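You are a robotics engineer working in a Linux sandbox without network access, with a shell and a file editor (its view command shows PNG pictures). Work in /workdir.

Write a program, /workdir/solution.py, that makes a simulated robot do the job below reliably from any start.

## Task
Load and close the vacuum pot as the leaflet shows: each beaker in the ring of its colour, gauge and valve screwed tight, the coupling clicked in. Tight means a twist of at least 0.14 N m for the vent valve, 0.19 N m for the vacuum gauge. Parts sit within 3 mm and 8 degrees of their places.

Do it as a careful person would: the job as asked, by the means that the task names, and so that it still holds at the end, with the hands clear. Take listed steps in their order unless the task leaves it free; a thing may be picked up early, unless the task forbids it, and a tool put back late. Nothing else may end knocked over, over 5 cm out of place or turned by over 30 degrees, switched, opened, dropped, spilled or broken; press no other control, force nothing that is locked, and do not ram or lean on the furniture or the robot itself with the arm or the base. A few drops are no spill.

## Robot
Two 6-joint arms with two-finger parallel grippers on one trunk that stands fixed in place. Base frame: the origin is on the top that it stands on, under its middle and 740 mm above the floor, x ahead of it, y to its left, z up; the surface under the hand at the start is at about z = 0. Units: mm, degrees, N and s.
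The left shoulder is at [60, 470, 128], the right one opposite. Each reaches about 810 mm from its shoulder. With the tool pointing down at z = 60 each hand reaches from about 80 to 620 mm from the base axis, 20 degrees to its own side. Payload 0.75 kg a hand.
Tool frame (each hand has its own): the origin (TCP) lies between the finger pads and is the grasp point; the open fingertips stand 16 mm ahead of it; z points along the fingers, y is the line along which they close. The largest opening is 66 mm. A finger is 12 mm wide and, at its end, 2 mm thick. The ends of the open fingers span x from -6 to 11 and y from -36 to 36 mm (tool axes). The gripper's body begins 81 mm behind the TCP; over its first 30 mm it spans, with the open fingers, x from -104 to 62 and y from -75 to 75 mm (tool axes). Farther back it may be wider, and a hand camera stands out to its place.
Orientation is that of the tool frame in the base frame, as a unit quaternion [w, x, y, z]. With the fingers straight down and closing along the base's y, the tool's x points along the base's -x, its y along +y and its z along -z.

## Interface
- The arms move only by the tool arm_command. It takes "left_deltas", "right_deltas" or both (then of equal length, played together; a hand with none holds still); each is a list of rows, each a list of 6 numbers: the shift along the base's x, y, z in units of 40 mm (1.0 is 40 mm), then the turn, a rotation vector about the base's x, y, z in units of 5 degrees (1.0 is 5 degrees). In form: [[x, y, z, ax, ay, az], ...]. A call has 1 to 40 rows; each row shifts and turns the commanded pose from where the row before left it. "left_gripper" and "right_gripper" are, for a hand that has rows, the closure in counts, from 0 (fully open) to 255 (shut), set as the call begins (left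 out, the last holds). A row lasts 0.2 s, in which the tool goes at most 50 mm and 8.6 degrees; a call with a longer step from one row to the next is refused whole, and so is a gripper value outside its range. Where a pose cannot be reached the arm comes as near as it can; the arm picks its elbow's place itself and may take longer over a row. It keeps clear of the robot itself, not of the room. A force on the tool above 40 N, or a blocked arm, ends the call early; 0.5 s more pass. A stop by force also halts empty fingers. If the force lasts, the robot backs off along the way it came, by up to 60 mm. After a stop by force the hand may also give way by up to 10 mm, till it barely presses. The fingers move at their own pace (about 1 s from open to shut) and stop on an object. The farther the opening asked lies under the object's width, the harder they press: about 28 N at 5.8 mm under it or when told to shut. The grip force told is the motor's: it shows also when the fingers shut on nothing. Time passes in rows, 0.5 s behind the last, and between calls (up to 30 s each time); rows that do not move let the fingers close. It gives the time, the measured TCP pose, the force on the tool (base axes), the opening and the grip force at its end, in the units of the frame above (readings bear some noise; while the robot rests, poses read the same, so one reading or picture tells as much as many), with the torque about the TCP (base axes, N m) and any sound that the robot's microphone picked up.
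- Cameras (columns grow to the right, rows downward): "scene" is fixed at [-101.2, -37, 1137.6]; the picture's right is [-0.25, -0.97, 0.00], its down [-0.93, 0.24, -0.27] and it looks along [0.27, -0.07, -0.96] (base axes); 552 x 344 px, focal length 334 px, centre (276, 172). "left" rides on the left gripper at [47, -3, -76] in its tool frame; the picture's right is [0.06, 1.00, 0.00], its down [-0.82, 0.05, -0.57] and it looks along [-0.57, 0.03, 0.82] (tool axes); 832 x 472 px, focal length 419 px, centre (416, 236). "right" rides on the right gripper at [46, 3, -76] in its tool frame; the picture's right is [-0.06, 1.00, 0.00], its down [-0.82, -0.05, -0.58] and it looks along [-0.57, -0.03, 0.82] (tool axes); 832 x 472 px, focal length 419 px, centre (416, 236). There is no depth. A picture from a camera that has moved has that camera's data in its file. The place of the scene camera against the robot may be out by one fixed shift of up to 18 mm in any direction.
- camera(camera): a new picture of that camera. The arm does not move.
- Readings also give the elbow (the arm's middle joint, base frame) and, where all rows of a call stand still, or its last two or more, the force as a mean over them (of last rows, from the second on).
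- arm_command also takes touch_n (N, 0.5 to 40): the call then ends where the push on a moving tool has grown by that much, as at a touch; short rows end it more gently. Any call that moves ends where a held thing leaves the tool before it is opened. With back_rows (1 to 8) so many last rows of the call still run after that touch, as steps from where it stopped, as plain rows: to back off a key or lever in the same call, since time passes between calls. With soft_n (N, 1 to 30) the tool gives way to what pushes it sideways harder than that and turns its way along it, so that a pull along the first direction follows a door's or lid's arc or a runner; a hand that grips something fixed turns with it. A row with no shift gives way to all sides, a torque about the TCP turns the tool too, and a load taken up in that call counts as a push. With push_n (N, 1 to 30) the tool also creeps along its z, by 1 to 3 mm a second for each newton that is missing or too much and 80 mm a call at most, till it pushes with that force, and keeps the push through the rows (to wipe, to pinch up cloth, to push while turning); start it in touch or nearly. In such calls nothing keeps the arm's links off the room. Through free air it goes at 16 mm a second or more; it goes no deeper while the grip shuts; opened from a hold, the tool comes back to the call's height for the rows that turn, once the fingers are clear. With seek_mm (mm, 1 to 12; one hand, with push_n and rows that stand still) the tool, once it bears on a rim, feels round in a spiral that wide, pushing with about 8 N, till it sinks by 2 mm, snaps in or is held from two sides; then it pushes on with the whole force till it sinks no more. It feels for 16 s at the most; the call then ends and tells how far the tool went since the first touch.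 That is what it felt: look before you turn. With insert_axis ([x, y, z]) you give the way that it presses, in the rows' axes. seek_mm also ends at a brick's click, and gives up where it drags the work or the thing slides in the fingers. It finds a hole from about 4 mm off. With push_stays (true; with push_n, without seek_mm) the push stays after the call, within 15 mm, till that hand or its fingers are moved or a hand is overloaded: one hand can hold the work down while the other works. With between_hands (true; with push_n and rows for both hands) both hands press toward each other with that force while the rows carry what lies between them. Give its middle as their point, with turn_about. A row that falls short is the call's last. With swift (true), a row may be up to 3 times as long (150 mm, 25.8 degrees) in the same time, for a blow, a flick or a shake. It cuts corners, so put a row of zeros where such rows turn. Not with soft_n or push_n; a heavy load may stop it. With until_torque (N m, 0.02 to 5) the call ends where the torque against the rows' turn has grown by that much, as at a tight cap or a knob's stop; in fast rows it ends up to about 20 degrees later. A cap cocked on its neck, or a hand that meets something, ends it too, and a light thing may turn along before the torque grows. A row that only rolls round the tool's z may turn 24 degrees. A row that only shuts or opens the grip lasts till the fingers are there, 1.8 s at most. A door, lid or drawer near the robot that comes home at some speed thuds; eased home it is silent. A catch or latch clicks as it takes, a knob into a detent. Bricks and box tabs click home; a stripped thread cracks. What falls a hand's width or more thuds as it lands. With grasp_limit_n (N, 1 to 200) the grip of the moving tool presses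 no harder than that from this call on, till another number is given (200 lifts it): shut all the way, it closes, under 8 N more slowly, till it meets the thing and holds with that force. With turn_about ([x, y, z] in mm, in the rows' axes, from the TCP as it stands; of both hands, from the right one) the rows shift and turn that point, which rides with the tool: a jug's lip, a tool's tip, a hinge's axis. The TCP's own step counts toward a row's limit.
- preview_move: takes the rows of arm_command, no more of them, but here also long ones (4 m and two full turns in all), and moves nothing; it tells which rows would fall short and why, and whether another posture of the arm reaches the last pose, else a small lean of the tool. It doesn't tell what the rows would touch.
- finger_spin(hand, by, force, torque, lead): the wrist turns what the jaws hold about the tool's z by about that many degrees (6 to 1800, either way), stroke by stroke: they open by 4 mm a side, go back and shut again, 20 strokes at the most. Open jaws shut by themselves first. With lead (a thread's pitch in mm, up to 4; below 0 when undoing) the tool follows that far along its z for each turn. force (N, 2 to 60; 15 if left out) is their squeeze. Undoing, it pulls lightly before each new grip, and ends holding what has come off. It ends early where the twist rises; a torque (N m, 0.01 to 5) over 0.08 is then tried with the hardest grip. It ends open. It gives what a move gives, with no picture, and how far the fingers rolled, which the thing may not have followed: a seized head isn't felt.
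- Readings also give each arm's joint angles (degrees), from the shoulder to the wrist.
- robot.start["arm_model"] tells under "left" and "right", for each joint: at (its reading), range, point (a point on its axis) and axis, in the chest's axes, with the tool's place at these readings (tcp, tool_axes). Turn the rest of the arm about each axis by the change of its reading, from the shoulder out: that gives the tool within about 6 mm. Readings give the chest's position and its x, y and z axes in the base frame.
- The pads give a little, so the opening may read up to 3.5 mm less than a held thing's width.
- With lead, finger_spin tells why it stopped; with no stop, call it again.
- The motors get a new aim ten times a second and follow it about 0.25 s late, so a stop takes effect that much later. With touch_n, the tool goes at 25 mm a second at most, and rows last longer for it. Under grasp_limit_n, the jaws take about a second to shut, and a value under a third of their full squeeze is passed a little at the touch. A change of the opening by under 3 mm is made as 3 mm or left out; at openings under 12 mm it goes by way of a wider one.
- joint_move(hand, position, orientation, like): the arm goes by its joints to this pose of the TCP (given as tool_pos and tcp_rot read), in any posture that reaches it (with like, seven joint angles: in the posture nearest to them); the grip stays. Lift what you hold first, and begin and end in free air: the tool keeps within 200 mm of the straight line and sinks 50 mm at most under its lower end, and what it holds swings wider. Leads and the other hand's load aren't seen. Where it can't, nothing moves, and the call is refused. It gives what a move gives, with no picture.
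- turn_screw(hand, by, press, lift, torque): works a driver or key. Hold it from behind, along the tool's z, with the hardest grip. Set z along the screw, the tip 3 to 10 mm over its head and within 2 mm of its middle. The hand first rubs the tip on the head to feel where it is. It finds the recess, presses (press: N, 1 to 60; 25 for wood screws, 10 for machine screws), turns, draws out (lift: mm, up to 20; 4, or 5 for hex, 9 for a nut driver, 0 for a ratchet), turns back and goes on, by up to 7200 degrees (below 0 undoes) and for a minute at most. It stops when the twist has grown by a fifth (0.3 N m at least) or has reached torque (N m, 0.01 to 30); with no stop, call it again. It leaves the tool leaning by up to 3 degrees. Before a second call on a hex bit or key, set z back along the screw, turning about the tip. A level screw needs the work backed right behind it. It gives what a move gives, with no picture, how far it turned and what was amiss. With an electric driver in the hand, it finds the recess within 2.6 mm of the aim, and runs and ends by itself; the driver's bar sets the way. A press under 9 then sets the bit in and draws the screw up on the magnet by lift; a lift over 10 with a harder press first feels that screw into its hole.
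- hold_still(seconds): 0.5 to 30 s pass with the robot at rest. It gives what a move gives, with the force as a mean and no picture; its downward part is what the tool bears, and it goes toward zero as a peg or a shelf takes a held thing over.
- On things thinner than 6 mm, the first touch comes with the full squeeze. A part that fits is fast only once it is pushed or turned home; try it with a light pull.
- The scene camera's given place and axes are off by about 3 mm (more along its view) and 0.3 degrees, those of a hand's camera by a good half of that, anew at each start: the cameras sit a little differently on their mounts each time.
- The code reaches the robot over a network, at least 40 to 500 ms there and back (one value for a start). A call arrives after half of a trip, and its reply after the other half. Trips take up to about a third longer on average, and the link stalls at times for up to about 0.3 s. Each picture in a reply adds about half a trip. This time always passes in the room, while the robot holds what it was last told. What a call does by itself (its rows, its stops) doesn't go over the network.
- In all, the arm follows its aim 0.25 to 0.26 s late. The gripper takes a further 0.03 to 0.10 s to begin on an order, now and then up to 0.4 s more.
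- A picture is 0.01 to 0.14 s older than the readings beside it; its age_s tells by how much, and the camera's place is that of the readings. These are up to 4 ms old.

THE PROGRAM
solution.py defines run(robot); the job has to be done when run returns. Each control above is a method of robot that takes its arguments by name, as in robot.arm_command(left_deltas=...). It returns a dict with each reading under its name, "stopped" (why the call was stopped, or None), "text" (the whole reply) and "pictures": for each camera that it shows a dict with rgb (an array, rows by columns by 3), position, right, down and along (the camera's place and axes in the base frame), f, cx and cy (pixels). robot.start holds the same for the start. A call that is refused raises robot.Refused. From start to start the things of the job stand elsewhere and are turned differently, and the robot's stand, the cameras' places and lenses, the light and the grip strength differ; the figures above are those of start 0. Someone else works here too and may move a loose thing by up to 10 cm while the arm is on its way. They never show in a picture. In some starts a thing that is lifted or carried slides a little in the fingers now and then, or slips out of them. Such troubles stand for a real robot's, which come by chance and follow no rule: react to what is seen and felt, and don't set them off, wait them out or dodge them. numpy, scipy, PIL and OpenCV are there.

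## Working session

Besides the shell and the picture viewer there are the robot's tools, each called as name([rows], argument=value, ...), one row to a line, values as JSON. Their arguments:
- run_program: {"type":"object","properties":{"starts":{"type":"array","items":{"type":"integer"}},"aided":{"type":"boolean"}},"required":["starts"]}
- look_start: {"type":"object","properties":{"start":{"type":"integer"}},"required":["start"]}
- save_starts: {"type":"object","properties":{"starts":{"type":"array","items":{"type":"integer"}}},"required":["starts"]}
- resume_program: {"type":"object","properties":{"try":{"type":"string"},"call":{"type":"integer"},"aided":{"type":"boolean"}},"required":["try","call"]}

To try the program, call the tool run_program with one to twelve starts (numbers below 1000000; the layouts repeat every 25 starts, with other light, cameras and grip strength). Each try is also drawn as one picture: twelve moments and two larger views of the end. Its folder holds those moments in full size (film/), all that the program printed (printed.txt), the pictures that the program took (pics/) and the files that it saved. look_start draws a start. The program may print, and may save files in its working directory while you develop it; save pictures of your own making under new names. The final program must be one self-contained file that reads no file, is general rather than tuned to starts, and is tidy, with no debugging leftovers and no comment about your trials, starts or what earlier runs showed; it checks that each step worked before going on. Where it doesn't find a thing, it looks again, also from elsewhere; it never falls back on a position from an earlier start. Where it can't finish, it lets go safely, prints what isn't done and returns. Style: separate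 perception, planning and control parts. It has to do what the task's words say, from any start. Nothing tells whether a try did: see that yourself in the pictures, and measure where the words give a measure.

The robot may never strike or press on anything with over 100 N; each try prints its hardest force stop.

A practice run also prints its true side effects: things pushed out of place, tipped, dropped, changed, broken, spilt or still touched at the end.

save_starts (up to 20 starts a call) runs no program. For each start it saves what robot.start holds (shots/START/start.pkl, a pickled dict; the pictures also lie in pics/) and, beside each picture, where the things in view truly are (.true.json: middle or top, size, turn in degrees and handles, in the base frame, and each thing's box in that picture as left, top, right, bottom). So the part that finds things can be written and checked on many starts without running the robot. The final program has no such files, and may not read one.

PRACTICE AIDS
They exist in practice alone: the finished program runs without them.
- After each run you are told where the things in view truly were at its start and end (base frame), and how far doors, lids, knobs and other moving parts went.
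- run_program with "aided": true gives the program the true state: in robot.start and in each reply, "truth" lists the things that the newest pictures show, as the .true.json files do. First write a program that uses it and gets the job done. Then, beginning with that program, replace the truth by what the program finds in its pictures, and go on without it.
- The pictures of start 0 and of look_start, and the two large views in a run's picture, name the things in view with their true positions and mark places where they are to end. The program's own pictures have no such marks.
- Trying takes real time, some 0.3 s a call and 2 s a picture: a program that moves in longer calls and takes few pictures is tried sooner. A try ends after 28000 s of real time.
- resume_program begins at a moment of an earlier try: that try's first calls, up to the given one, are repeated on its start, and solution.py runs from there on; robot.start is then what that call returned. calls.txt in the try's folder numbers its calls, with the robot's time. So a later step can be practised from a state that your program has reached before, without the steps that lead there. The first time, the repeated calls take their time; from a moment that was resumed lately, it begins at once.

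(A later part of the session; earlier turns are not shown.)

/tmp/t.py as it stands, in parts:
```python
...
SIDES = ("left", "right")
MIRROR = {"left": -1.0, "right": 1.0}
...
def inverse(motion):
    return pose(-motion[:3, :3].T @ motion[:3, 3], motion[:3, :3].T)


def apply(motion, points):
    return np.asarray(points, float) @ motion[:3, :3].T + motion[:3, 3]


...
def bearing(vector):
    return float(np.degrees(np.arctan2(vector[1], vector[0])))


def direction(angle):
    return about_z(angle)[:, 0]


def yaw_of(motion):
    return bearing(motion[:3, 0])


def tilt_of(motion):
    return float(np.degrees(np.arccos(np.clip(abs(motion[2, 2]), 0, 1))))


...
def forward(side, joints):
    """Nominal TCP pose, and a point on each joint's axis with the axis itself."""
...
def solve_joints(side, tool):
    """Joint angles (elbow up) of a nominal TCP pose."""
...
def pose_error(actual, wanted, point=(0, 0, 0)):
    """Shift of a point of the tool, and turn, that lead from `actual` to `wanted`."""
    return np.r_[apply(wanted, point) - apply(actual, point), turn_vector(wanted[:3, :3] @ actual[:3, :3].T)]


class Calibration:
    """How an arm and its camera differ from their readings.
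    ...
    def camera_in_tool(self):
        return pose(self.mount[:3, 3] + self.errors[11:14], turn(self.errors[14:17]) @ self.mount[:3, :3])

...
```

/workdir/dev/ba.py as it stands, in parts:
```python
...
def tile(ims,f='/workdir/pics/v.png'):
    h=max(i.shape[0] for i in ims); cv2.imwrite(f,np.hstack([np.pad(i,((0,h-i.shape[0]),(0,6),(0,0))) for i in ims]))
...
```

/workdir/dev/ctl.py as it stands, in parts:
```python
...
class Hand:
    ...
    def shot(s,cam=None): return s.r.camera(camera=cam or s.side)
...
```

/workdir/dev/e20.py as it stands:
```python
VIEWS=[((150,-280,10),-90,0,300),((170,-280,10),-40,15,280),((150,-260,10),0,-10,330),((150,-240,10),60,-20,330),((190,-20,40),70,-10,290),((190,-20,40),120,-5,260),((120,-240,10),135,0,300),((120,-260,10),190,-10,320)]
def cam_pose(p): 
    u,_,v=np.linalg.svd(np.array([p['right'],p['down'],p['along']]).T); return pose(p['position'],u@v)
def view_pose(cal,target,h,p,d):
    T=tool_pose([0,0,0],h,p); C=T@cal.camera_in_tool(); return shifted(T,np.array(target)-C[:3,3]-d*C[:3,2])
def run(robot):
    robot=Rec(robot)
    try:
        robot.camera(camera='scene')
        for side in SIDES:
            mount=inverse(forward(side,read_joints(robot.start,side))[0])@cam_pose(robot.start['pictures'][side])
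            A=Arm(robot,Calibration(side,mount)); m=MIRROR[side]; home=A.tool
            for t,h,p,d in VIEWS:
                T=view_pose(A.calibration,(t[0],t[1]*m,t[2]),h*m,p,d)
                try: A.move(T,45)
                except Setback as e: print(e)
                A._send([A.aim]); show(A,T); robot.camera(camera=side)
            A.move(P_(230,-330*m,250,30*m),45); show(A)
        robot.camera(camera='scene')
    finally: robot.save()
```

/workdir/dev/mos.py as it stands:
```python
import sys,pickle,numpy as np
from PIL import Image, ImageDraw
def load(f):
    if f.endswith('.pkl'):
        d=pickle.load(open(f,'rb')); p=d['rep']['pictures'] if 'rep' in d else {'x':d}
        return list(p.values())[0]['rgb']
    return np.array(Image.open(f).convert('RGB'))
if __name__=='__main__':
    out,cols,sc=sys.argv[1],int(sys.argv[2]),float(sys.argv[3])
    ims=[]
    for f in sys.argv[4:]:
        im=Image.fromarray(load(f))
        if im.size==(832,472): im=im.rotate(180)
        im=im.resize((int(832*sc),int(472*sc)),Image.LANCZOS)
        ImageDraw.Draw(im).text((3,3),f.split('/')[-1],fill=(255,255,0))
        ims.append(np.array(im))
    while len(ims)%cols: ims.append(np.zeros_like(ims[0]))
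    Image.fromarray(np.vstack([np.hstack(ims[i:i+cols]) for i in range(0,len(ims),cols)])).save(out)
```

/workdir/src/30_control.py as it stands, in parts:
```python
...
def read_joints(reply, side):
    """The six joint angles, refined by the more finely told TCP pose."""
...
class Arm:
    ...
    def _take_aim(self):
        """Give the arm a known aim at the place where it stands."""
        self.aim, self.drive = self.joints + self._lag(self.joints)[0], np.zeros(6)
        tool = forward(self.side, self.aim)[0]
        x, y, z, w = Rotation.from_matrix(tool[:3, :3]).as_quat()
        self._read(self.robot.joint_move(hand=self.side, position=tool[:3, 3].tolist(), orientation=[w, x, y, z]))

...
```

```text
l  [108.5 293.5 240.5] e [ 0.2 -0.7 -0.   0.2  0.   0. ] q5 11.4 lag [-0.19  0.44 -0.26 -0.16  0.1  -0.26] f [-3.   4.6 -5.2] 0.02 w 65.9 0.1 17.7 
l  [151.3 101.7 220. ] e [-0.9 -0.2  0.9  0.  -0.   0.1] q5 5.8 lag [ 0.05  0.86 -0.26 -0.21 -0.4  -0.43] f [-3.  12.4 -4.6] 0.0 w 65.9 0.1 20.6 
l  [230.2 101.5 184.4] e [ 0.7  0.3 -0.2  0.1 -0.1  0.2] q5 -52.4 lag [-0.11  0.82  0.45 -0.07 -0.29 -0.29] f [ 0.6 -3.   5.7] 0.06 w 65.9 0.0 24.0 
l  [203.4 334.5 178.6] e [ 0.4  0.2 -0.4 -0.   0.2  0.1] q5 -91.7 lag [ 0.12 -0.73  0.41  0.03  0.21  0.  ] f [ 7.7 -6.   2.5] 0.01 w 65.9 0.1 27.1 
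l  [223.4 250.7 216.8] e [ 0.9  0.   0.6  0.1  0.1 -0. ] q5 -130.4 lag [ 0.34  0.57 -0.2  -0.21 -0.4   0.04] f [-3.4  7.  -4.6] 0.1 w 65.9 0.0 30.6 
l  [229.7 330.1 250.7] e  q5 9.3 lag [-0.08 -0.57 -0.33  0.07  0.12  0.33] f [ 0.7 -0.1 -7.6] 0.0 w 65.9 0.0 37.6 
r  [ 158.7 -153.2  179.3] e [ 1.7  0.5  0.5  0.2 -0.   0.3] q5 162.3 lag [ 0.46  0.78 -0.31 -0.16 -0.09  0.83] f [-3.2 -9.  -2.9] 0.07 w 65.9 0.1 44.8 
r  [  58.6 -177.4  126.2] e [-0.2  1.1 -1.3 -0.1 -0.1  0.1] q5 140.0 lag [ 0.06  0.48  0.53 -0.05 -0.07 -0.21] f [0.6 0.4 3.9] -0.06 w 65.9 0.0 48.2 
r  [  42.  -252.7  224.7] e [-0.1 -0.7 -0.5 -0.1  0.   0.1] q5 85.5 lag [-0.17 -0.6   0.27  0.16  0.22 -0.06] f [-0.6  7.5  2.1] -0.11 w 65.9 0.1 51.5 
r  [ 109.2 -294.3  240.4] e [ 0.5  1.3 -0.4 -0.2  0.  -0.1] q5 11.2 lag [-0.18  0.34 -0.23 -0.16  0.2  -0.26] f [-2.9 -6.5 -7.3] -0.04 w 65.9 0.1 55.3 
r  [ 154.1 -102.7  218.4] e [ 1.5  0.4 -0.7  0.1  0.   0. ] q5 5.2 lag [ 0.36  0.79 -0.4  -0.18 -0.03  0.03] f [ -2.1 -11.9  -4.9] -0.02 w 65.9 0.0 58.2 
r  [ 230.7 -101.4  184.7] e [ 0.   0.3  0.1  0.1 -0.2  0.1] q5 -52.6 lag [-0.24  0.94  0.34 -0.04 -0.03 -0.23] f [0.7 2.5 5.2] -0.07 w 65.9 0.0 61.7 
r  [ 202.7 -333.9  179.4] e [-1.7  0.4  0.7  0.  -0.1  0.3] q5 -91.6 lag [-0.66 -0.38  0.35  0.27  0.09 -0.36] f [5.8 6.3 1.8] 0.02 w 65.9 0.0 64.7 
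r  [ 222.9 -248.6  216.1] e [-0.5  0.9 -0.2  0.   0.   0.2] q5 -130.2 lag [ 0.    0.62 -0.37 -0.22 -0.16 -0.19] f [-2.9 -7.4 -4.9] -0.02 w 65.9 0.1 68.2 
r  [ 228.8 -329.4  251.2] e  q5 9.7 lag [-0.39 -0.57 -0.25  0.08 -0.04 -0.05] f [-1.6 -0.8 -7. ] 0.01 w 65.9 0.1 75.3

start 112: the program ran to its end; ended at 84 s after 54 calls; force stops 0; side effects: none; picture: runs/031_start112/film.png
truly, at the start (base frame, mm): vacuum pot middle [180.0, -20.0, 37.0], turned -90.0 degrees; beaker carrier middle [72.0, 187.0, 37.0], turned -90.0 degrees; red resin beaker middle [236.0, -311.0, 34.0], turned -90.0 degrees; red resin beaker middle [236.0, -239.0, 34.0], turned -90.0 degrees; grey resin beaker middle [164.0, -239.0, 34.0], turned -90.0 degrees; white resin beaker middle [164.0, -311.0, 34.0], turned -90.0 degrees; sealing ring middle [200.0, -275.0, 14.0], turned -90.0 degrees; acrylic lid middle [210.0, 305.0, 30.0], turned -90.0 degrees; vacuum gauge middle [35.0, -265.0, 36.0], turned -90.0 degrees; vent valve middle [35.0, -190.0, 36.0], turned -90.0 degrees; hose coupling middle [35.0, -340.0, 37.0], turned -90.0 degrees; beaker board middle [150.0, -275.0, 13.0], turned -90.0 degrees; vacuum lid board middle [150.0, 255.0, 4.0], turned -90.0 degrees; vacuum pot leaflet middle [430.0, -40.0, 133.0], turned -89.0 degrees
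truly, at the end (base frame, mm): vacuum pot middle [180.0, -20.0, 37.0], turned -90.0 degrees; beaker carrier middle [72.0, 187.0, 37.0], turned -90.0 degrees; red resin beaker middle [236.0, -311.0, 34.0], turned -90.0 degrees; red resin beaker middle [236.0, -239.0, 34.0], turned -90.0 degrees; grey resin beaker middle [164.0, -239.0, 34.0], turned -90.0 degrees; white resin beaker middle [164.0, -311.0, 34.0], turned -90.0 degrees; sealing ring middle [200.0, -275.0, 14.0], turned -90.0 degrees; acrylic lid middle [210.0, 305.0, 30.0], turned -90.0 degrees; vacuum gauge middle [35.0, -265.0, 36.0], turned -90.0 degrees; vent valve middle [35.0, -190.0, 36.0], turned -90.0 degrees; hose coupling middle [35.0, -340.0, 37.0], turned -90.0 degrees; beaker board middle [150.0, -275.0, 13.0], turned -90.0 degrees; vacuum lid board middle [150.0, 255.0, 4.0], turned -90.0 degrees; vacuum pot leaflet middle [430.0, -40.0, 133.0], turned -89.0 degrees
0.0 7.8 
l  [ 60.7 179.3 127.5] e [ 0.6  0.7 -0.5  0.3 -0.2  0.3] q5 140.0 lag [ 0.2   0.65  0.43 -0.11  0.08 -0.43] f [ 0.8 -1.1  3.8] 0.09 w 66.1 0.1 11.5 
l  [ 43.3 251.2 223.7] e [-0.  -0.  -1.6  0.1  0.2 -0.1] q5 85.0 lag [ 0.03 -0.75  0.2  -0.04  0.38  0.15] f [-0.5 -8.7  3.5] 0.08 w 66.1 0.1 15.2 
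l  [109.3 294.  239.8] e [ 0.6 -0.3 -0.8 -0.3 -0.1 -0.1] q5 11.0 lag [-0.09  0.75 -0.54 -0.08  0.55  0.03] f [-3.5  6.2 -5.2] 0.06 w 66.1 0.0 19.5 
l  [152.4 102.  219.6] e [ 0.   0.2  0.5 -0.3 -0.   0. ] q5 5.5 lag [ 0.19  1.05 -0.58 -0.23  0.02 -0.17] f [-2.7 11.2 -3.8] 0.06 w 66.1 0.0 22.8 
l  [229.6 102.  183.7] e [ 0.1  0.9 -1.   0.1  0.1 -0.1] q5 -52.7 lag [-0.09  0.96  0.16 -0.21 -0.08  0.03] f [-1.3 -1.2  5.7] 0.05 w 66.1 0.1 26.8 
l  [203.6 333.2 178. ] e [ 0.5 -0.8 -1.   0.1 -0.1 -0. ] q5 -91.3 lag [-0.31 -0.8   0.36  0.26  0.5  -0.31] f [ 5.2 -7.4  0.7] -0.01 w 66.1 0.1 30.4 
l  [222.1 250.3 216.6] e [-0.3 -0.2  0.3 -0.3 -0.1  0.2] q5 -129.8 lag [ 0.08  0.85 -0.5  -0.15 -0.04 -0.52] f [-4.6  7.2 -3.8] 0.04 w 66.1 0.0 34.4 
l  [230.2 329.7 250. ] e  q5 9.3 lag [-0.19 -0.63 -0.4   0.18  0.32  0.33] f [ 2.1 -2.2 -6. ] -0.06 w 66.1 0.1 41.9 
r  [ 157.1 -153.5  179. ] e [-0.9  0.5  0.1  0.3  0.2  0.2] q5 162.5 lag [ 0.15  0.87 -0.47 -0.04 -0.03  0.42] f [-1.6 -9.1 -2.7] 0.02 w 66.1 0.1 49.1 
r  [  58.6 -176.8  126.1] e [-1.2  1.1 -1.6  0.1  0.2  0.1] q5 139.8 lag [ 0.05  0.59  0.38 -0.32  0.25 -0.17] f [0.4 2.3 4.6] -0.11 w 66.1 0.0 52.8 
r  [  42.2 -250.6  223.8] e [-0.4  0.3 -1.6  0.  -0.1 -0.1] q5 85.7 lag [-0.35 -0.67  0.19  0.27  0.59 -0.38] f [-1.2  7.7  0.7] -0.11 w 66.1 0.0 56.6 
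r  [ 108.6 -293.5  239.7] e [ 0.7  1.1 -1.1  0.  -0.  -0.2] q5 11.4 lag [-0.08  0.5  -0.42 -0.18  0.49 -0.24] f [-3.3 -4.5 -4. ] -0.04 w 66.1 0.0 61.0 
r  [ 152.2 -101.5  219. ] e [ 0.3  0.9 -0.2  0.1 -0.2  0.1] q5 5.6 lag [ 0.07  0.77 -0.27  0.03 -0.1  -0.21] f [ -2.9 -13.   -4.5] 0.02 w 66.1 0.1 64.5 
r  [ 229.9 -101.8  185.1] e [ 0.3  0.1  0.5 -0.2  0.1  0.1] q5 -52.7 lag [-0.14  0.75  0.65 -0.17 -0.51 -0.02] f [-0.3  0.1  4.2] -0.04 w 66.1 0.1 68.5 
r  [ 202.3 -334.8  178.3] e [-1.1 -0.1 -0.6 -0.1 -0.3  0.2] q5 -91.4 lag [-0.63 -0.41  0.18  0.44  0.36 -0.45] f [5.8 7.1 2.5] 0.0 w 66.1 0.0 71.9 
r  [ 223.1 -250.9  215. ] e [ 0.  -0.2 -1.3 -0.1 -0.2  0. ] q5 -130.1 lag [-0.01  0.75 -0.68  0.09  0.07 -0.38] f [-3.7 -6.8 -3.5] -0.11 w 66.1 0.1 75.9 
r  [ 229.8 -328.3  250. ] e  q5 9.4 lag [-0.35 -0.66 -0.38 -0.02  0.46  0.25] f [ 0.4  2.9 -7. ] 0.04 w 66.1 0.1 83.3
```

```bash
cd /workdir
python3 - <<'E'
import pickle
log=pickle.load(open('runs/031_start107/log.pkl','rb'))
for i,(n,k,r) in enumerate(log):
    if n=='camera': print(k['camera'],r.get('clock'),[t['centre'][:2] for t in r['truth'] if 'carrier' in t['name']],end='; ')
print(); print(log[5][2].keys()); print([ (n,r['text'][:300]) for n,k,r in log if n=='camera'][1])
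E
cat > /tmp/m.py <<'E'
import sys,glob
sys.argv=['x']
import subprocess
fs=[]
for s in range(101,113):
    fs+= [sorted(glob.glob(f'runs/031_start{s}/pics/*_right.png'))[3]]
for s in range(101,113):
    fs+= [sorted(glob.glob(f'runs/031_start{s}/pics/*_left.png'))[3]]
subprocess.run(['python3','dev/mos.py','pics/v.png','4','0.5']+fs)
E
python3 /tmp/m.py
```

```text
scene None [[72.0, 187.0]]; left None [[72.0, 187.0]]; left None [[61.0, 215.0]]; left None [[61.0, 215.0]]; left None [[61.0, 215.0]]; left None [[61.0, 215.0]]; left None [[61.0, 215.0]]; left None [[61.0, 215.0]]; left None [[61.0, 215.0]]; right None [[61.0, 215.0]]; right None [[61.0, 215.0]]; right None [[61.0, 215.0]]; right None [[61.0, 215.0]]; right None [[61.0, 215.0]]; right None [[61.0, 215.0]]; right None [[61.0, 215.0]]; right None [[61.0, 215.0]]; scene None [[61.0, 215.0]]; 
dict_keys(['stopped', 'text', 'taken', 'truth', 'pictures'])
('camera', 'taken')
```

View /workdir/pics/v.png

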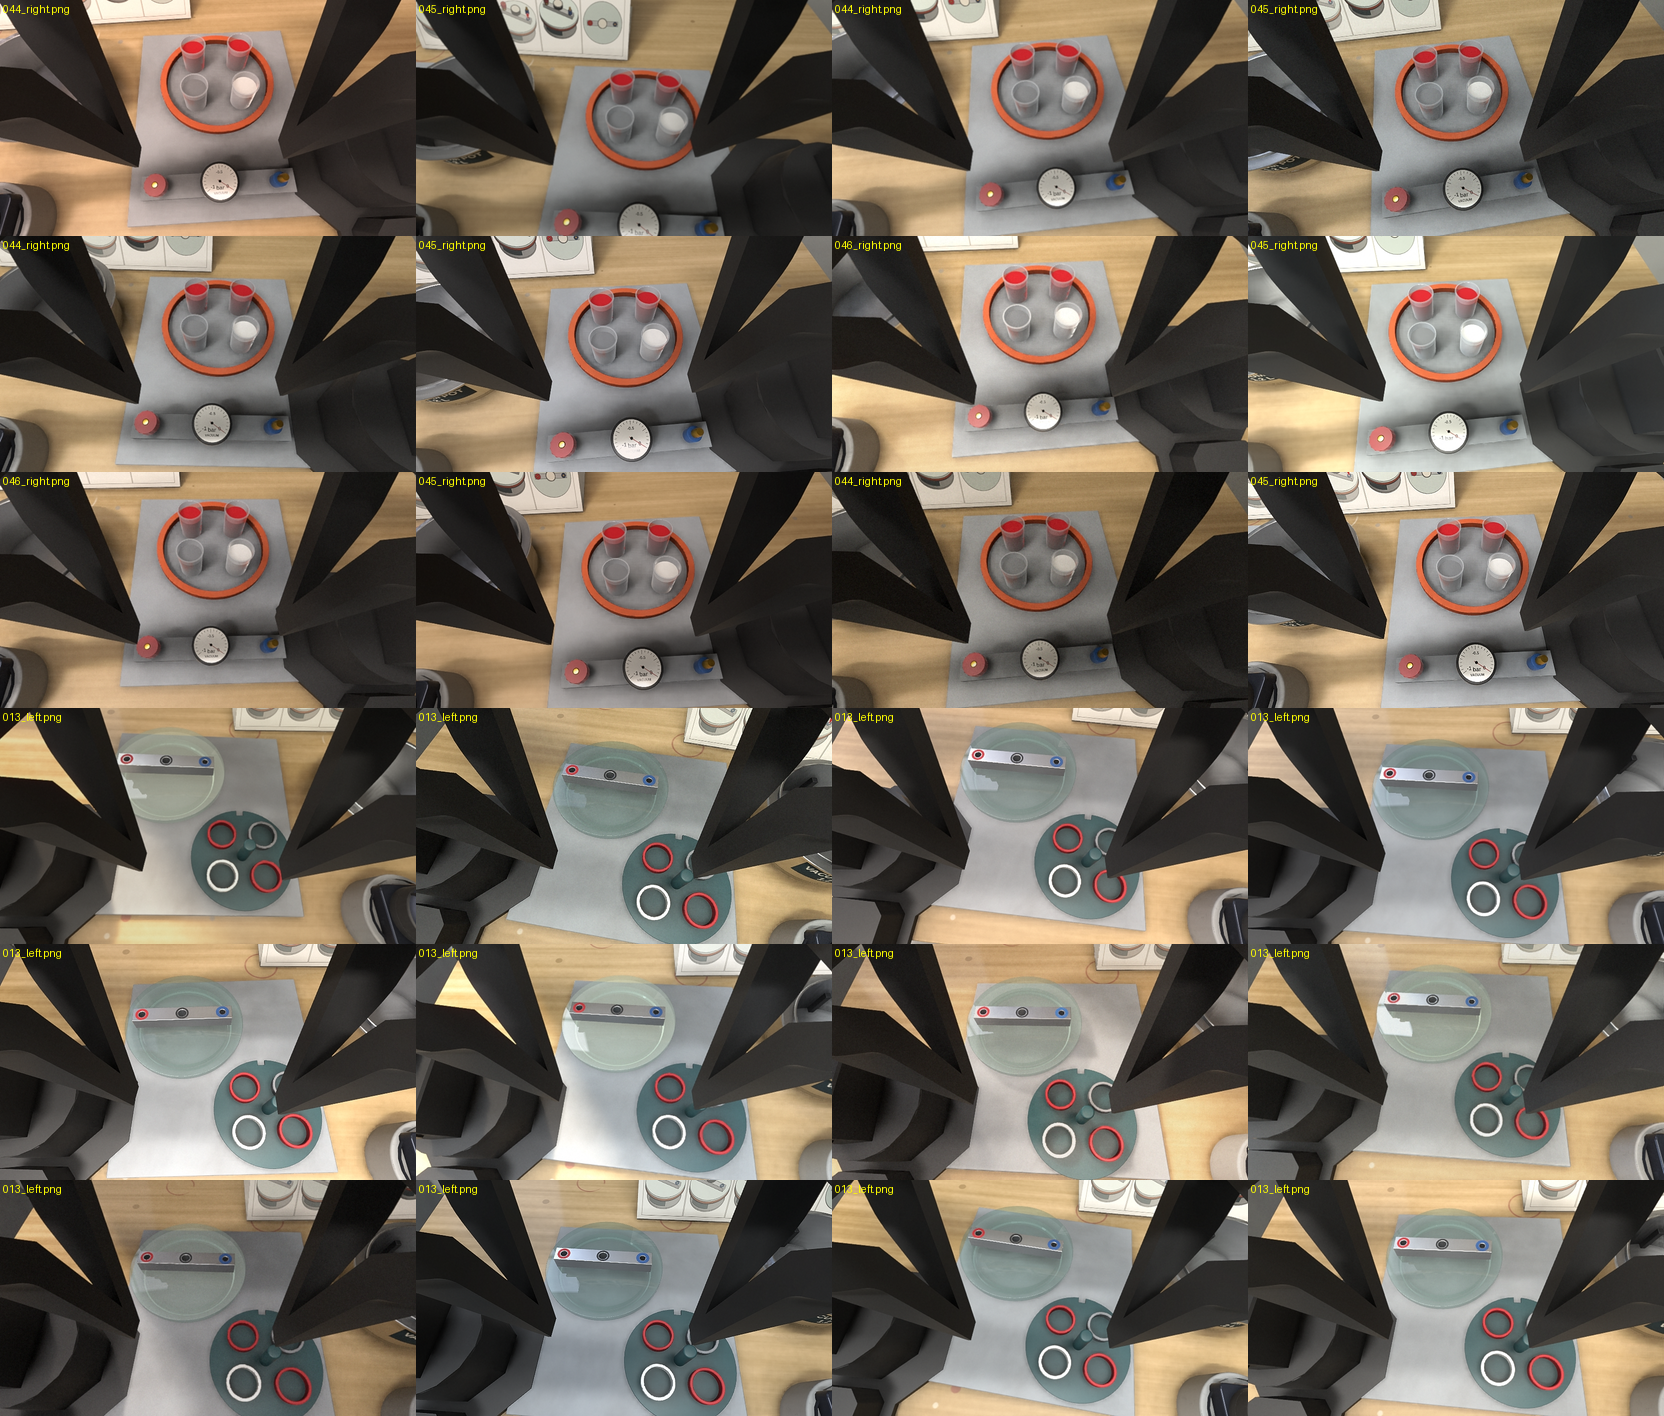

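```bash
cd /workdir; cat > src/20_perception.py <<'E'


# --------------------------------------------------------------------------------------
# Perception: pictures
# --------------------------------------------------------------------------------------

# Log ratios red/green and blue/green, log brightness against the picture's bright parts; then their spreads.
COLOURS = {
    "red": ((1.3, 0.1, -0.9), (0.8, 0.3, 1.2)),
    "orange": ((0.8, -0.55, -0.6), (0.3, 0.3, 1.0)),
    "blue": ((-0.6, 0.55, -0.8), (0.4, 0.3, 1.0)),
    "teal": ((-0.33, 0.0, -0.9), (0.18, 0.18, 0.7)),
    "brass": ((0.25, -0.9, -0.5), (0.2, 0.6, 1.0)),
    "white": ((0.0, 0.0, 0.15), (0.2, 0.2, 0.3)),
    "black": ((0.0, 0.0, -2.0), (0.4, 0.4, 0.8)),
}

# A finger as its own camera sees it: x, y beyond half the opening, and z in the tool frame.
FINGER = np.array([[-26, 6, -57], [-1.5, 0, 16], [8.5, 0, 16], [20, 21, -35.5], [28, 23, -47], [28, 70, -47],
                   [-26, 110, -57]], float)


def camera_pose(shot):
    """The camera's pose as the readings give it."""
    left, _, right = np.linalg.svd(np.array([shot["right"], shot["down"], shot["along"]]).T)
    return pose(shot["position"], left @ right)


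def sample(image, pixels):
    """An image's values at a two-dimensional array of places."""
    return cv2.remap(image, pixels.astype(np.float32), None, cv2.INTER_LINEAR)


class Picture:
    """A hand camera's picture, with the maps that models are matched against."""

    def __init__(self, shot, calibration, opening):
        self.calibration = calibration
        self.joints = solve_joints(calibration.side, camera_pose(shot) @ inverse(calibration.mount))
        self.focal = float(shot["f"])
        self.centre = np.array([shot["cx"], shot["cy"]], np.float32) - 0.5
        self.rgb = np.asarray(shot["rgb"], np.float32)
        smooth = cv2.GaussianBlur(np.sqrt(self.rgb + 8), (0, 0), 0.7)
        self.slope_x = cv2.Sobel(smooth, cv2.CV_32F, 1, 0, scale=1 / 8)
        self.slope_y = cv2.Sobel(smooth, cv2.CV_32F, 0, 1, scale=1 / 8)
        self.clear = self._clear_of_fingers(opening)
        strength = np.sqrt((self.slope_x ** 2 + self.slope_y ** 2).sum(axis=2))
        self.grain = max(0.02, float(np.median(strength[self.clear > 0])))
        self._maps = {}

    @property
    def camera(self):
        return self.calibration.camera(self.joints)

    def _clear_of_fingers(self, opening):
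        clear = np.ones(self.rgb.shape[:2], np.uint8)
        for sign in (1, -1):
            outline = apply(inverse(self.calibration.mount), (FINGER + [0, opening / 2, 0]) * [1, sign, 1])
            cv2.fillPoly(clear, [np.round(self.project(outline)).astype(np.int32)], 0)
        clear = cv2.erode(clear, cv2.getStructuringElement(cv2.MORPH_ELLIPSE, (17, 17)))
        return np.pad(clear[3:-3, 3:-3], 3).astype(np.float32)

    def project(self, points):
        """Pixels of points in the camera's frame."""
        return self.centre + self.focal * points[..., :2] / np.maximum(points[..., 2:], 1e-3)

    def normals(self, points, tangents):
        """Unit normals, in the picture, of edges in the camera's frame."""
        along = tangents[..., :2] * points[..., 2:] - points[..., :2] * tangents[..., 2:]
        along = along / (np.hypot(along[..., :1], along[..., 1:]) + 1e-9)
        return np.concatenate([along[..., 1:], -along[..., :1]], axis=-1)

    def shows(self, points):
        return sample(self.clear, self.project(points)[None])[0] > 0.99

    def map(self, kind, blur):
        """How much each pixel has of a colour or, for "edges", of an edge with its doubled angle."""
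        if (kind, blur) not in self._maps:
            if kind == "edges":
                xx, yy = (self.slope_x ** 2).sum(axis=2), (self.slope_y ** 2).sum(axis=2)
                field = np.dstack([xx - yy, 2 * (self.slope_x * self.slope_y).sum(axis=2)])
                field *= (self.clear / (xx + yy + (4 * self.grain) ** 2))[..., None]
            else:
                middle, spread = np.array(COLOURS[kind], np.float32)
                field = self.clear * np.exp(-0.5 * (((self.tones() - middle) / spread) ** 4).sum(axis=2))
            self._maps[kind, blur] = cv2.GaussianBlur(field, (0, 0), blur)
        return self._maps[kind, blur]

    def tones(self):
        if "tones" not in self._maps:
            red, green, blue = cv2.split(np.log(cv2.GaussianBlur(self.rgb, (0, 0), 0.8) + 6))
            bright = (red + green + blue) / 3
            self._maps["tones"] = np.dstack([red - green, blue - green,
                                             bright - np.percentile(bright[self.clear > 0], 75)])
        return self._maps["tones"]

    def edges_near(self, pixels, normals, window):
        """For each model point, the offset along its normal of the likeliest edge, and a weight."""
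        steps = np.arange(-window - 0.5, window + 0.75, 0.5)
        places = pixels[:, None] + steps[:, None] * normals[:, None]
        slope_x, slope_y = sample(self.slope_x, places), sample(self.slope_y, places)
        normal_x, normal_y = normals[:, 0, None, None], normals[:, 1, None, None]
        across = np.linalg.norm(slope_x * normal_x + slope_y * normal_y, axis=2)
        along = np.linalg.norm(slope_x * normal_y - slope_y * normal_x, axis=2)
        before, middle, after = across[:, :-2], across[:, 1:-1], across[:, 2:]
        peaks = (middle >= before) & (middle > after) & (middle > 1.7 * along[:, 1:-1]) & (middle > 2 * self.grain)
        peaks = peaks * middle / (middle + 4 * self.grain) * (sample(self.clear, places[:, 1:-1]) > 0.99)
        best = np.arange(len(pixels)), np.argmax(peaks * np.exp(-1.5 * (steps[1:-1] / window) ** 2), axis=1)
        bend = np.minimum(before[best] - 2 * middle[best] + after[best], -1e-6)
        return steps[1:-1][best[1]] + np.clip(0.25 * (before[best] - after[best]) / bend, -0.5, 0.5), peaks[best]


# --------------------------------------------------------------------------------------
# Perception: what the things look like
# --------------------------------------------------------------------------------------

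def circle(radius, z, x=0.0, y=0.0):
    """Points and tangents of a level circle."""
    angles = np.linspace(0, 2 * np.pi, int(np.clip(3 * radius, 24, 150)), endpoint=False)
    outward = np.c_[np.cos(angles), np.sin(angles), 0 * angles]
    return [x, y, z] + radius * outward, np.cross([0, 0, 1], outward)


def line(start, end):
    start, span = np.array(start, float), np.subtract(end, start)
    count = int(np.clip(np.linalg.norm(span) / 2, 6, 40))
    return start + np.linspace(0.1, 0.9, count)[:, None] * span, np.tile(span / np.linalg.norm(span), (count, 1))


def lines(*corners):
    return [line(start, end) for start, end in zip(corners, corners[1:])]


class Shape:
    """A thing's edges, colours and bulk in its own frame, whose origin is the middle of its foot.

    patches: (colour, points); walls: cones (foot radius, foot z, top radius, top z) round the z axis, which
    show as outlines; solids: tubes (x, y, inner radius, outer radius, foot z, top z), which hide what is behind.
    """

    def __init__(self, edges, patches=(), walls=(), solids=(), keyed=False):
        self.edges, self.patches, self.walls, self.solids, self.keyed = edges, patches, walls, solids, keyed
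        points = np.vstack([points for points, _ in edges])
        self.radius = float(np.hypot(points[:, 0], points[:, 1]).max())
        self.height = float(points[:, 2].max())

    def outline(self, eye):
        """Points, tangents and edge numbers of all that may show as an edge from `eye`."""
        edges = list(self.edges)
        for foot_radius, foot_z, top_radius, top_z in self.walls:
            level = foot_radius + (top_radius - foot_radius) * (eye[2] - foot_z) / (top_z - foot_z)
            spread = np.degrees(np.arccos(np.clip(level / max(np.hypot(eye[0], eye[1]), 1e-6), -1, 1)))
            for sign in (1, -1):
                outward = direction(bearing(eye) + sign * spread)
                edges.append(line(foot_radius * outward + [0, 0, foot_z], top_radius * outward + [0, 0, top_z]))
        numbers = np.concatenate([np.full(len(points), number) for number, (points, _) in enumerate(edges)])
        return np.vstack([points for points, _ in edges]), np.vstack([tangents for _, tangents in edges]), numbers

    def hides(self, points, eye):
        """Which of the points lie behind this shape's bulk."""
        hidden = np.zeros(len(points), bool)
        rays = eye - points
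        rise = np.where(np.abs(rays[:, 2]) < 1e-6, 1e-6, rays[:, 2])
        for x, y, inner, outer, foot, top in self.solids:
            enter, leave = np.clip(np.sort([(foot + 0.3 - points[:, 2]) / rise, (top - 0.3 - points[:, 2]) / rise], 0), 0, 1)
            start, run = points[:, :2] - [x, y], rays[:, :2]
            nearest = np.clip(-(start * run).sum(axis=1) / ((run ** 2).sum(axis=1) + 1e-9), enter, leave)
            first, closest, last = (np.linalg.norm(start + part[:, None] * run, axis=1) for part in (enter, nearest, leave))
            hidden |= (leave > enter) & (closest < outer - 0.2) & (np.maximum(first, last) > inner + 0.2)
        return hidden


BOARD_TOP = 8.0
SEATS = [(x, y) for x in (30.4, -30.4) for y in (30.4, -30.4)]
PORT_SPACING = 60.0

POT = Shape(
    [circle(78.7, 74), circle(80.3, 74), circle(92.5, 69), circle(78.0, 8.6),
     *lines((78, -3.9, 45.6), (69.1, -3.9, 45.6), (69.1, 3.9, 45.6), (78, 3.9, 45.6)),
     line((69.1, -3.9, 10), (69.1, -3.9, 45)), line((69.1, 3.9, 45), (69.1, 3.9, 10))],
    patches=[("black", np.array([[73, y, z] for y in (-2, 2) for z in (45, 38, 30, 22)], float))],
    solids=[(0, 0, 78.7, 80.3, 0, 74), (0, 0, 80, 92.5, 66, 69), (73.3, 0, 0, 4, 8, 45.6)], keyed=True)
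CARRIER = Shape(
    [circle(75.2, 4), circle(7, 58), *(circle(radius, 16, x, y) for x, y in SEATS for radius in (17.7, 21.5)),
     *lines((75, -5.4, 4), (67.1, -5.4, 4), (67.1, 5.4, 4), (75, 5.4, 4))],
    patches=[("teal", circle(70, 4)[0][::5]),
             ("red", np.vstack([circle(19.6, 16, x, y)[0][::4] for x, y in SEATS if x == y]))],
    walls=[(7, 4, 7, 58)],
    solids=[(0, 0, 0, 7, 4, 58), *((x, y, 17.7, 21.5, 4, 16) for x, y in SEATS)], keyed=True)
BEAKER_EDGES = [circle(19.5, 52), circle(17.5, 52), circle(17.4, 40.4)]
BEAKER_SOLIDS = [(0, 0, 0, 17, 0, 40.4)]
PLAIN_BEAKER = Shape(BEAKER_EDGES, solids=BEAKER_SOLIDS)
RED_BEAKER = Shape(BEAKER_EDGES, [("red", circle(12, 40.4)[0])], solids=BEAKER_SOLIDS)
RING = Shape([circle(radius, z) for radius in (92, 82) for z in (12, 0)], [("orange", circle(87, 12)[0][::2])],
             solids=[(0, 0, 82, 92, 0, 12)])
LID = Shape(
    [circle(93, 24), circle(93, 14), *lines((11, -74, 44), (11, 74, 44), (-11, 74, 44), (-11, -74, 44), (11, -74, 44)),
     *(circle(radius, 44, 0, y) for y in (PORT_SPACING, -PORT_SPACING) for radius in (9.7, 5.5)),
     circle(9.7, 44), circle(7.5, 44)],
    patches=[("red", circle(7.6, 44, 0, PORT_SPACING)[0][::2]), ("blue", circle(7.6, 44, 0, -PORT_SPACING)[0][::2])],
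    solids=[(0, y, 0, 11, 24, 44) for y in range(-63, 64, 9)], keyed=True)
GAUGE = Shape([circle(23, 41.4), circle(20.1, 42.5)],
              [("white", circle(12, 42.5)[0]), ("black", circle(21.7, 41.4)[0][::2])],
              walls=[(23, 21, 23, 41.4)], solids=[(0, 0, 0, 23, 20, 41.4)])
VALVE = Shape([circle(12.5, 42), circle(12.5, 24), circle(3.8, 42.5)],
              [("red", circle(8.5, 42)[0]), ("brass", circle(1.5, 42.5)[0][::4])],
              walls=[(12.5, 24, 12.5, 42)], solids=[(0, 0, 0, 12.5, 24, 42)])
COUPLING = Shape([circle(4, 52), circle(9, 33.7)],
                 [("blue", circle(7, 33.7)[0]), ("brass", circle(2, 52)[0][::3])],
                 walls=[(4, 34, 4, 52), (9, 15, 9, 33.7)], solids=[(0, 0, 0, 4, 33, 52), (0, 0, 0, 9, 14, 33.7)])
E
cat > src/25_scene.py <<'E'


# --------------------------------------------------------------------------------------
# Perception: where the things are
# --------------------------------------------------------------------------------------

def motions(offsets):
    """Poses of shifts and rotation vectors, six numbers each."""
    offsets = np.asarray(offsets, float)
    result = np.tile(np.eye(4), offsets.shape[:-1] + (1, 1))
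    result[..., :3, :3] = Rotation.from_rotvec(np.radians(offsets[..., 3:])).as_matrix()
    result[..., :3, 3] = offsets[..., :3]
    return result


def offset_between(first, second):
    return pose_error(np.eye(4), inverse(first) @ second)


def variances(sideways, height, tilt, yaw):
    return np.diag(np.square([sideways, sideways, height, tilt, tilt, yaw], dtype=float))


class Thing:
    """A part of the job. Its `place` is in the base frame or, while an arm holds it, in that tool's frame."""

    def __init__(self, name, shape, foot_z):
        self.name, self.shape = name, shape
        self.place = pose([0, 0, foot_z])
        self.holder = None
        self.known = False

    @property
    def pose(self):
        return self.holder.tool @ self.place if self.holder else self.place

    @property
    def position(self):
        return self.pose[:3, 3]

    def seen_from(self, picture):
        """Its pose in a picture's camera frame."""
        if self.holder and self.holder.calibration is picture.calibration:
            return inverse(picture.calibration.camera_in_tool()) @ self.place
        return inverse(picture.camera) @ self.pose


class Sighting:
    """A shape fitted to the edges of one picture.

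    `seen` is its pose in the camera's frame; an offset d from there has the log likelihood
    pull.d - d.information.d / 2. `support` is the share of its edges in view that the picture bears out.
    """

    def __init__(self, picture, outline, start, prior, window):
        self.picture, self.seen = picture, start
        self.information, self.pull = np.zeros((6, 6)), np.zeros(6)
        self.support = self.count = 0
        points, tangents, numbers = outline
        stiffness = np.linalg.inv(prior)
        for width in np.r_[np.geomspace(window, 2.0, 2 + int(window / 2)), 2.0]:
            shown = picture.shows(apply(self.seen, points))
            if shown.sum() < 12:
                self.support = 0
                return
            self._refine(points[shown], tangents[shown], numbers[shown], width, start, stiffness)

    def _refine(self, points, tangents, numbers, window, start, stiffness):
        """One robust step. Each edge has an offset of its own, for errors of the model and for blur."""
        picture, rotation = self.picture, self.seen[:3, :3]
        placed = apply(self.seen, points)
        normals = picture.normals(placed, tangents @ rotation.T)
        misfit, quality = picture.edges_near(picture.project(placed), normals, window)
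        scale = picture.focal / placed[:, 2:]
        outward = scale * np.c_[normals, -(normals * placed[:, :2]).sum(axis=1) / placed[:, 2]] @ rotation
        own = numbers[:, None] == np.unique(numbers)
        slopes = np.c_[outward, np.radians(np.cross(points, outward)), own]
        restraint = np.diag(np.r_[np.zeros(6), 1 / (0.25 ** 2 + (0.12 * (scale.T @ own)[0] / own.sum(axis=0)) ** 2)])
        prior = np.pad(stiffness, (0, own.shape[1]))
        drift = np.pad(offset_between(start, self.seen), (0, own.shape[1]))
        noise, step = window / 4, np.zeros(slopes.shape[1])
        for _ in range(4):
            weights = quality / (noise ** 2 + (misfit - slopes @ step) ** 2)
            normal = slopes.T @ (weights[:, None] * slopes) + restraint
            step = np.linalg.solve(normal + prior, slopes.T @ (weights * misfit) - prior @ drift)
        self.seen = self.seen @ motions(step[:6])
        self.information = normal[:6, :6] - normal[:6, 6:] @ np.linalg.solve(normal[6:, 6:], normal[6:, :6])
        self.pull = stiffness @ (drift + step)[:6]
        self.count = len(points)
        self.support = float(np.mean((quality > 0) & (np.abs(misfit - slopes @ step) < 0.8)))
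        self.detail = numbers, misfit - slopes[:, :6] @ step[:6], quality, scale[:, 0], picture.project(placed), normals


class Scene:
    """A Kalman filter over the errors of both arms and the places of all things."""

    GATE = 30.0
    NOISE = variances(0.15, 0.25, 0.15, 0.15)

    def __init__(self, calibrations, things):
        self.calibrations, self.things = list(calibrations), list(things)
        sizes = [len(Calibration.SPREAD)] * len(self.calibrations) + [6] * len(self.things)
        self.slots = {member: slice(end - size, end)
                      for member, size, end in zip(self.calibrations + self.things, sizes, np.cumsum(sizes))}
        self.covariance = np.zeros((sum(sizes), sum(sizes)))
        for calibration in self.calibrations:
            self.forget(calibration, np.diag(Calibration.SPREAD ** 2))

    def forget(self, member, covariance):
        """Keep the estimate of an arm's errors or of a thing's place, but start its uncertainty afresh."""
        slot = self.slots[member]
        self.covariance[slot, :] = self.covariance[:, slot] = 0
        self.covariance[slot, slot] = covariance

    def loosen(self, thing, covariance):
        self.covariance[self.slots[thing], self.slots[thing]] += covariance

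    def put(self, thing, place, covariance, holder=None):
        thing.place, thing.holder, thing.known = place, holder, True
        self.forget(thing, covariance)

    def slopes(self, thing, picture):
        """How the thing's pose in a picture depends on the state."""
        seen = thing.seen_from(picture)
        slopes = np.zeros((6, len(self.covariance)))
        slopes[:, self.slots[thing]] = np.eye(6)
        for calibration in {picture.calibration, thing.holder.calibration if thing.holder else picture.calibration}:
            for index, errors in enumerate(np.eye(len(Calibration.SPREAD)) * 1e-3):
                calibration.errors += errors
                slopes[:, self.slots[calibration].start + index] = offset_between(seen, thing.seen_from(picture)) / 1e-3
                calibration.errors -= errors
        return slopes

    def uncertainty(self, thing, picture):
        slopes = self.slopes(thing, picture)
        return slopes @ self.covariance @ slopes.T + self.NOISE

    def fuse(self, thing, sighting, roughness=1.0):
        """Take a sighting in, unless it is too surprising; returns how surprising it is."""
        slopes = self.slopes(thing, sighting.picture)
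        shared = self.covariance @ slopes.T
        expected = slopes @ shared + self.NOISE * roughness ** 2
        information = sighting.information
        predicted = offset_between(sighting.seen, thing.seen_from(sighting.picture))
        gain = np.linalg.inv(np.eye(6) + information @ expected)
        force = gain @ (sighting.pull - information @ predicted)
        final = predicted + expected @ force
        surprise = final @ information @ final - 2 * sighting.pull @ final + force @ expected @ force
        if surprise < self.GATE:
            change = shared @ force
            self.covariance -= shared @ gain @ information @ shared.T
            self.covariance = (self.covariance + self.covariance.T) / 2
            for calibration in self.calibrations:
                calibration.errors += change[self.slots[calibration]]
            for other in self.things:
                other.place = other.place @ motions(change[self.slots[other]])
        return surprise

    def hidden(self, thing, seen, points, picture):
        """Which points of a thing, at the pose `seen`, lie behind itself or another thing."""
        hidden = thing.shape.hides(points, inverse(seen)[:3, 3])
        for other in self.things:
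            if other.known and other is not thing:
                to_other = inverse(other.seen_from(picture))
                hidden |= other.shape.hides(apply(to_other @ seen, points), to_other[:3, 3])
        return hidden

    def fit(self, thing, picture, seen, prior, window):
        points, tangents, numbers = thing.shape.outline(inverse(seen)[:3, 3])
        open_view = ~self.hidden(thing, seen, points, picture)
        if open_view.sum() < 12:
            open_view[:] = False
        return Sighting(picture, (points[open_view], tangents[open_view], numbers[open_view]), seen, prior, window)

    def match(self, thing, picture, poses, blur, most=120):
        """How well the picture's edges and colours go with the thing at each of many poses in the camera's frame."""
        shape, middle = thing.shape, poses[len(poses) // 2]
        points, tangents = (np.vstack(part) for part in zip(*shape.edges))
        kept = np.flatnonzero(~shape.hides(points, inverse(middle)[:3, 3]))
        kept = kept[::len(kept) // most + 1]
        rotations = poses[:, :3, :3].transpose(0, 2, 1).astype(np.float32)
        origins = poses[:, None, :3, 3].astype(np.float32)
        placed = points[kept].astype(np.float32) @ rotations + origins
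        normals = picture.normals(placed, tangents[kept].astype(np.float32) @ rotations)
        field = sample(picture.map("edges", blur), picture.project(placed))
        scores = np.mean(field[..., 0] * (normals[..., 0] ** 2 - normals[..., 1] ** 2)
                         + field[..., 1] * 2 * normals[..., 0] * normals[..., 1], axis=1)
        for colour, patch in shape.patches:
            pixels = picture.project(patch.astype(np.float32) @ rotations + origins)
            scores += 0.6 / len(shape.patches) * sample(picture.map(colour, blur), pixels).mean(axis=1)
        return scores
E
cat > dev/off.py <<'E'
import pickle,glob,sys,time,os
src=''.join(open(f).read() for f in sorted(glob.glob('/workdir/src/*.py')))
open('/tmp/sol.py','w').write(src); sys.path.insert(0,'/tmp')
exec(compile(src,'/tmp/sol.py','exec'))
np.set_printoptions(suppress=True,linewidth=220,precision=2)
def load_survey(d):
    log=pickle.load(open(d+'/log.pkl','rb')); st=log[0][2]
    cal={s:Calibration(s,inverse(forward(s,read_joints(st,s))[0])@camera_pose(st['pictures'][s])) for s in SIDES}
    pics=[];last=st
    for n,k,r in log:
        if 'left_tool_pos' in r: last=r
        if n=='camera' and k['camera']!='scene':
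            s=k['camera']; p=Picture(r['pictures'][s],cal[s],last[s+'_gripper_width']); p.truth=r.get('truth'); p.last=last; pics.append(p)
    return cal,pics,log
def overlay(p,items,sc=1):
    im=cv2.resize(p.rgb.astype(np.uint8),None,fx=sc,fy=sc,interpolation=cv2.INTER_CUBIC)
    for u,col in items:
        for a,b in (u+.5)*sc-.5:
            if abs(a)<9000 and abs(b)<9000: cv2.circle(im,(int(a*16),int(b*16)),10,col,-1,cv2.LINE_AA,4)
    return im
def mosaic(ims,cols,sc=1,f='/workdir/pics/v.png',rot=True):
    ims=[cv2.resize(np.ascontiguousarray(i[::-1,::-1]) if rot else i,None,fx=sc,fy=sc,interpolation=cv2.INTER_AREA) for i in ims]
    while len(ims)%cols: ims.append(np.zeros_like(ims[0]))
    cv2.imwrite(f,np.vstack([np.hstack(ims[i:i+cols]) for i in range(0,len(ims),cols)])[:,:,::-1])
DIRS=['/workdir/runs/030_start0']+sorted(glob.glob('/workdir/runs/031_*'))
E
cat > /tmp/t1.py <<'E'
exec(open('/workdir/dev/off.py').read())
for d in DIRS[:int(sys.argv[1])]:
    cal,pics,log=load_survey(d); ring=Thing('ring',RING,8); car=Thing('car',CARRIER,8); S=Scene(cal.values(),[ring,car]); ims=[]
    print(d[-8:],'grain',np.round([p.grain for p in pics[::4]],3),'dq',np.abs([p.joints-read_joints(p.last,p.calibration.side) for p in pics]).max())
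    for p in pics:
        t0=time.time(); side=p.calibration.side; th=ring if side=='right' else car
        g=np.array([(x,-y*MIRROR[side],z,0,0,0) for x in range(-40,340,5) for y in range(80,420,5) for z in (-16,0,16)],float)
        base=inverse(p.camera)@pose([0,0,8]); P=base@motions(g); sc=S.match(th,p,P,4.0); b=P[sc.argmax()]
        if th.shape.keyed:
            P=b@motions([(x,y,0,0,0,a) for a in range(-180,180,5) for x in (-4,0,4) for y in (-4,0,4)]); sc=S.match(th,p,P,3.0); b=P[sc.argmax()]
        t1=time.time(); s=S.fit(th,p,b,variances(10,15,5,5),12); w=p.camera@s.seen
        print(side[0],'%.2f sup %.2f n %d'%(sc.max(),s.support,s.count),w[:3,3].round(1),'yaw %.1f tilt %.1f'%(yaw_of(w),tilt_of(w)),'t %.2f %.2f'%(t1-t0,time.time()-t1))
        ims.append(overlay(p,[(s.detail[4],(0,255,0))] if s.count else []))
mosaic(ims,4,.55)
E
python3 /tmp/t1.py 3
```

```text
0_start0 grain [0.07 0.09 0.08 0.1 ] dq 0.3463071032680176
l 0.66 sup 0.55 n 548 [ 76.  185.9   6.1] yaw 2.4 tilt 3.3 t 0.74 0.03
l 0.52 sup 0.88 n 497 [ 77.  191.9   2. ] yaw -0.1 tilt 1.2 t 0.67 0.03
l 0.85 sup 0.96 n 626 [ 70.9 189.7   4.1] yaw -0.8 tilt 1.4 t 0.68 0.03
l 0.61 sup 0.95 n 505 [ 70.4 189.6   6.7] yaw -0.8 tilt 1.8 t 0.67 0.02
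l 0.09 sup 0.13 n 565 [144.6 118.7  10.4] yaw 178.9 tilt 3.3 t 0.70 0.03
l 0.40 sup 0.90 n 382 [ 73.7 188.4   6.4] yaw -0.6 tilt 2.0 t 0.66 0.02
l 1.02 sup 0.91 n 682 [ 75.5 183.8   8.5] yaw -0.5 tilt 1.4 t 0.66 0.03
l 0.66 sup 0.90 n 546 [ 75.6 186.2   7.5] yaw -0.4 tilt 1.2 t 0.66 0.02
r 0.58 sup 0.76 n 351 [ 189.1 -287.8    8.1] yaw -0.0 tilt 3.1 t 0.30 0.02
r 0.65 sup 0.69 n 446 [ 196.9 -296.1    6.7] yaw -0.0 tilt 2.8 t 0.29 0.02
r 0.79 sup 0.81 n 450 [ 191.3 -291.3    2.3] yaw -0.0 tilt 3.2 t 0.29 0.02
r 0.69 sup 0.85 n 360 [ 187.4 -285.8    5.1] yaw -0.0 tilt 2.7 t 0.29 0.02
r 0.07 sup 0.14 n 220 [ 253.8 -173.7   -8. ] yaw -0.1 tilt 4.8 t 0.28 0.02
r 0.09 sup 0.13 n 315 [210.9 -71.5  19.4] yaw 0.1 tilt 3.5 t 0.29 0.02
r 0.59 sup 0.84 n 322 [ 188.5 -275.3    8.2] yaw 0.0 tilt 3.5 t 0.30 0.02
r 0.80 sup 0.88 n 396 [ 185.8 -281.7    6.9] yaw -0.0 tilt 4.0 t 0.31 0.02
start101 grain [0.07 0.09 0.08 0.09] dq 0.45093738576878195
l 0.69 sup 0.87 n 574 [ 93.1 199.1   7.6] yaw -176.9 tilt 3.0 t 0.64 0.03
l 0.65 sup 0.91 n 550 [100.9 195.   11.5] yaw 2.8 tilt 3.4 t 0.67 0.03
l 0.83 sup 0.91 n 654 [103.5 208.4   4.8] yaw 2.8 tilt 3.6 t 0.65 0.03
l 0.88 sup 0.94 n 680 [105.2 209.6   2.1] yaw 2.9 tilt 4.6 t 0.63 0.03
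l 0.08 sup 0.11 n 608 [352.7 177.4 -19.5] yaw 175.4 tilt 3.9 t 0.65 0.03
l 0.39 sup 0.83 n 362 [ 83.6 194.7   7.2] yaw 3.3 tilt 2.5 t 0.66 0.02
l 0.99 sup 0.92 n 691 [ 91.8 199.9  -2.1] yaw 3.2 tilt 3.5 t 0.67 0.03
l 0.78 sup 0.89 n 623 [ 95.1 196.7   3.5] yaw 3.8 tilt 2.4 t 0.70 0.05
r 0.54 sup 0.55 n 331 [ 208.2 -277.1    6.1] yaw 0.0 tilt 1.7 t 0.31 0.02
r 0.45 sup 0.63 n 364 [ 209.  -270.6   15.4] yaw 0.0 tilt 2.3 t 0.29 0.02
r 0.78 sup 0.54 n 449 [ 214.2 -276.     9.3] yaw 0.0 tilt 1.9 t 0.30 0.02
r 0.64 sup 0.86 n 315 [ 215.9 -278.5   12.9] yaw 0.0 tilt 3.2 t 0.31 0.02
r 0.07 sup 0.88 n 32 [ 216.3 -278.8    6.2] yaw 0.3 tilt 9.0 t 0.31 0.01
r 0.08 sup 0.15 n 310 [226.2 -68.   19. ] yaw 0.0 tilt 6.0 t 0.30 0.02
r 0.51 sup 0.77 n 287 [ 208.9 -280.7    8.7] yaw 0.0 tilt 2.3 t 0.28 0.02
r 0.62 sup 0.82 n 316 [ 210.3 -277.3   11. ] yaw 0.0 tilt 2.2 t 0.28 0.02
start102 grain [0.1  0.12 0.07 0.08] dq 0.5461525274634127
l 0.70 sup 0.89 n 509 [ 74.1 195.9   8.8] yaw -5.5 tilt 2.5 t 0.65 0.03
l 0.41 sup 0.37 n 480 [ 81.2 188.7  -3.2] yaw -4.4 tilt 3.6 t 0.65 0.02
l 0.82 sup 0.94 n 557 [ 65.3 183.5   4.5] yaw 174.1 tilt 1.5 t 0.67 0.03
l 0.53 sup 0.96 n 350 [ 50.6 190.3   8.7] yaw -5.5 tilt 2.4 t 0.65 0.02
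l 0.08 sup 0.10 n 546 [142.6 121.1  17.8] yaw 175.6 tilt 3.1 t 0.66 0.02
l 0.39 sup 0.88 n 331 [ 74.9 203.8  11.8] yaw -5.3 tilt 3.8 t 0.67 0.02
l 0.92 sup 0.94 n 681 [ 48.1 197.1   6.1] yaw -5.5 tilt 2.3 t 0.64 0.03
l 0.83 sup 0.94 n 670 [ 60.8 205.6   3.8] yaw -5.1 tilt 3.4 t 0.64 0.02
r 0.77 sup 0.78 n 440 [ 156.2 -277.3    3.6] yaw 0.1 tilt 6.5 t 0.28 0.02
r 0.47 sup 0.55 n 365 [ 162.8 -303.    -4.7] yaw 0.0 tilt 5.4 t 0.28 0.02
r 0.67 sup 0.78 n 395 [ 158.  -292.2   -1.8] yaw 0.0 tilt 6.6 t 0.28 0.02
r 0.79 sup 0.82 n 390 [ 164.7 -274.7    4.4] yaw 0.1 tilt 5.4 t 0.28 0.02
r 0.06 sup 0.14 n 236 [ 218.5 -171.4  -25.2] yaw 0.0 tilt 3.2 t 0.30 0.02
r 0.16 sup 0.82 n 66 [ 153.9 -265.8    6.1] yaw 0.1 tilt 4.9 t 0.30 0.01
r 0.68 sup 0.42 n 382 [ 179.5 -253.6   10.1] yaw 0.0 tilt 2.3 t 0.29 0.02
r 0.83 sup 0.81 n 432 [ 162.3 -259.    10. ] yaw 0.2 tilt 7.3 t 0.28 0.02
```

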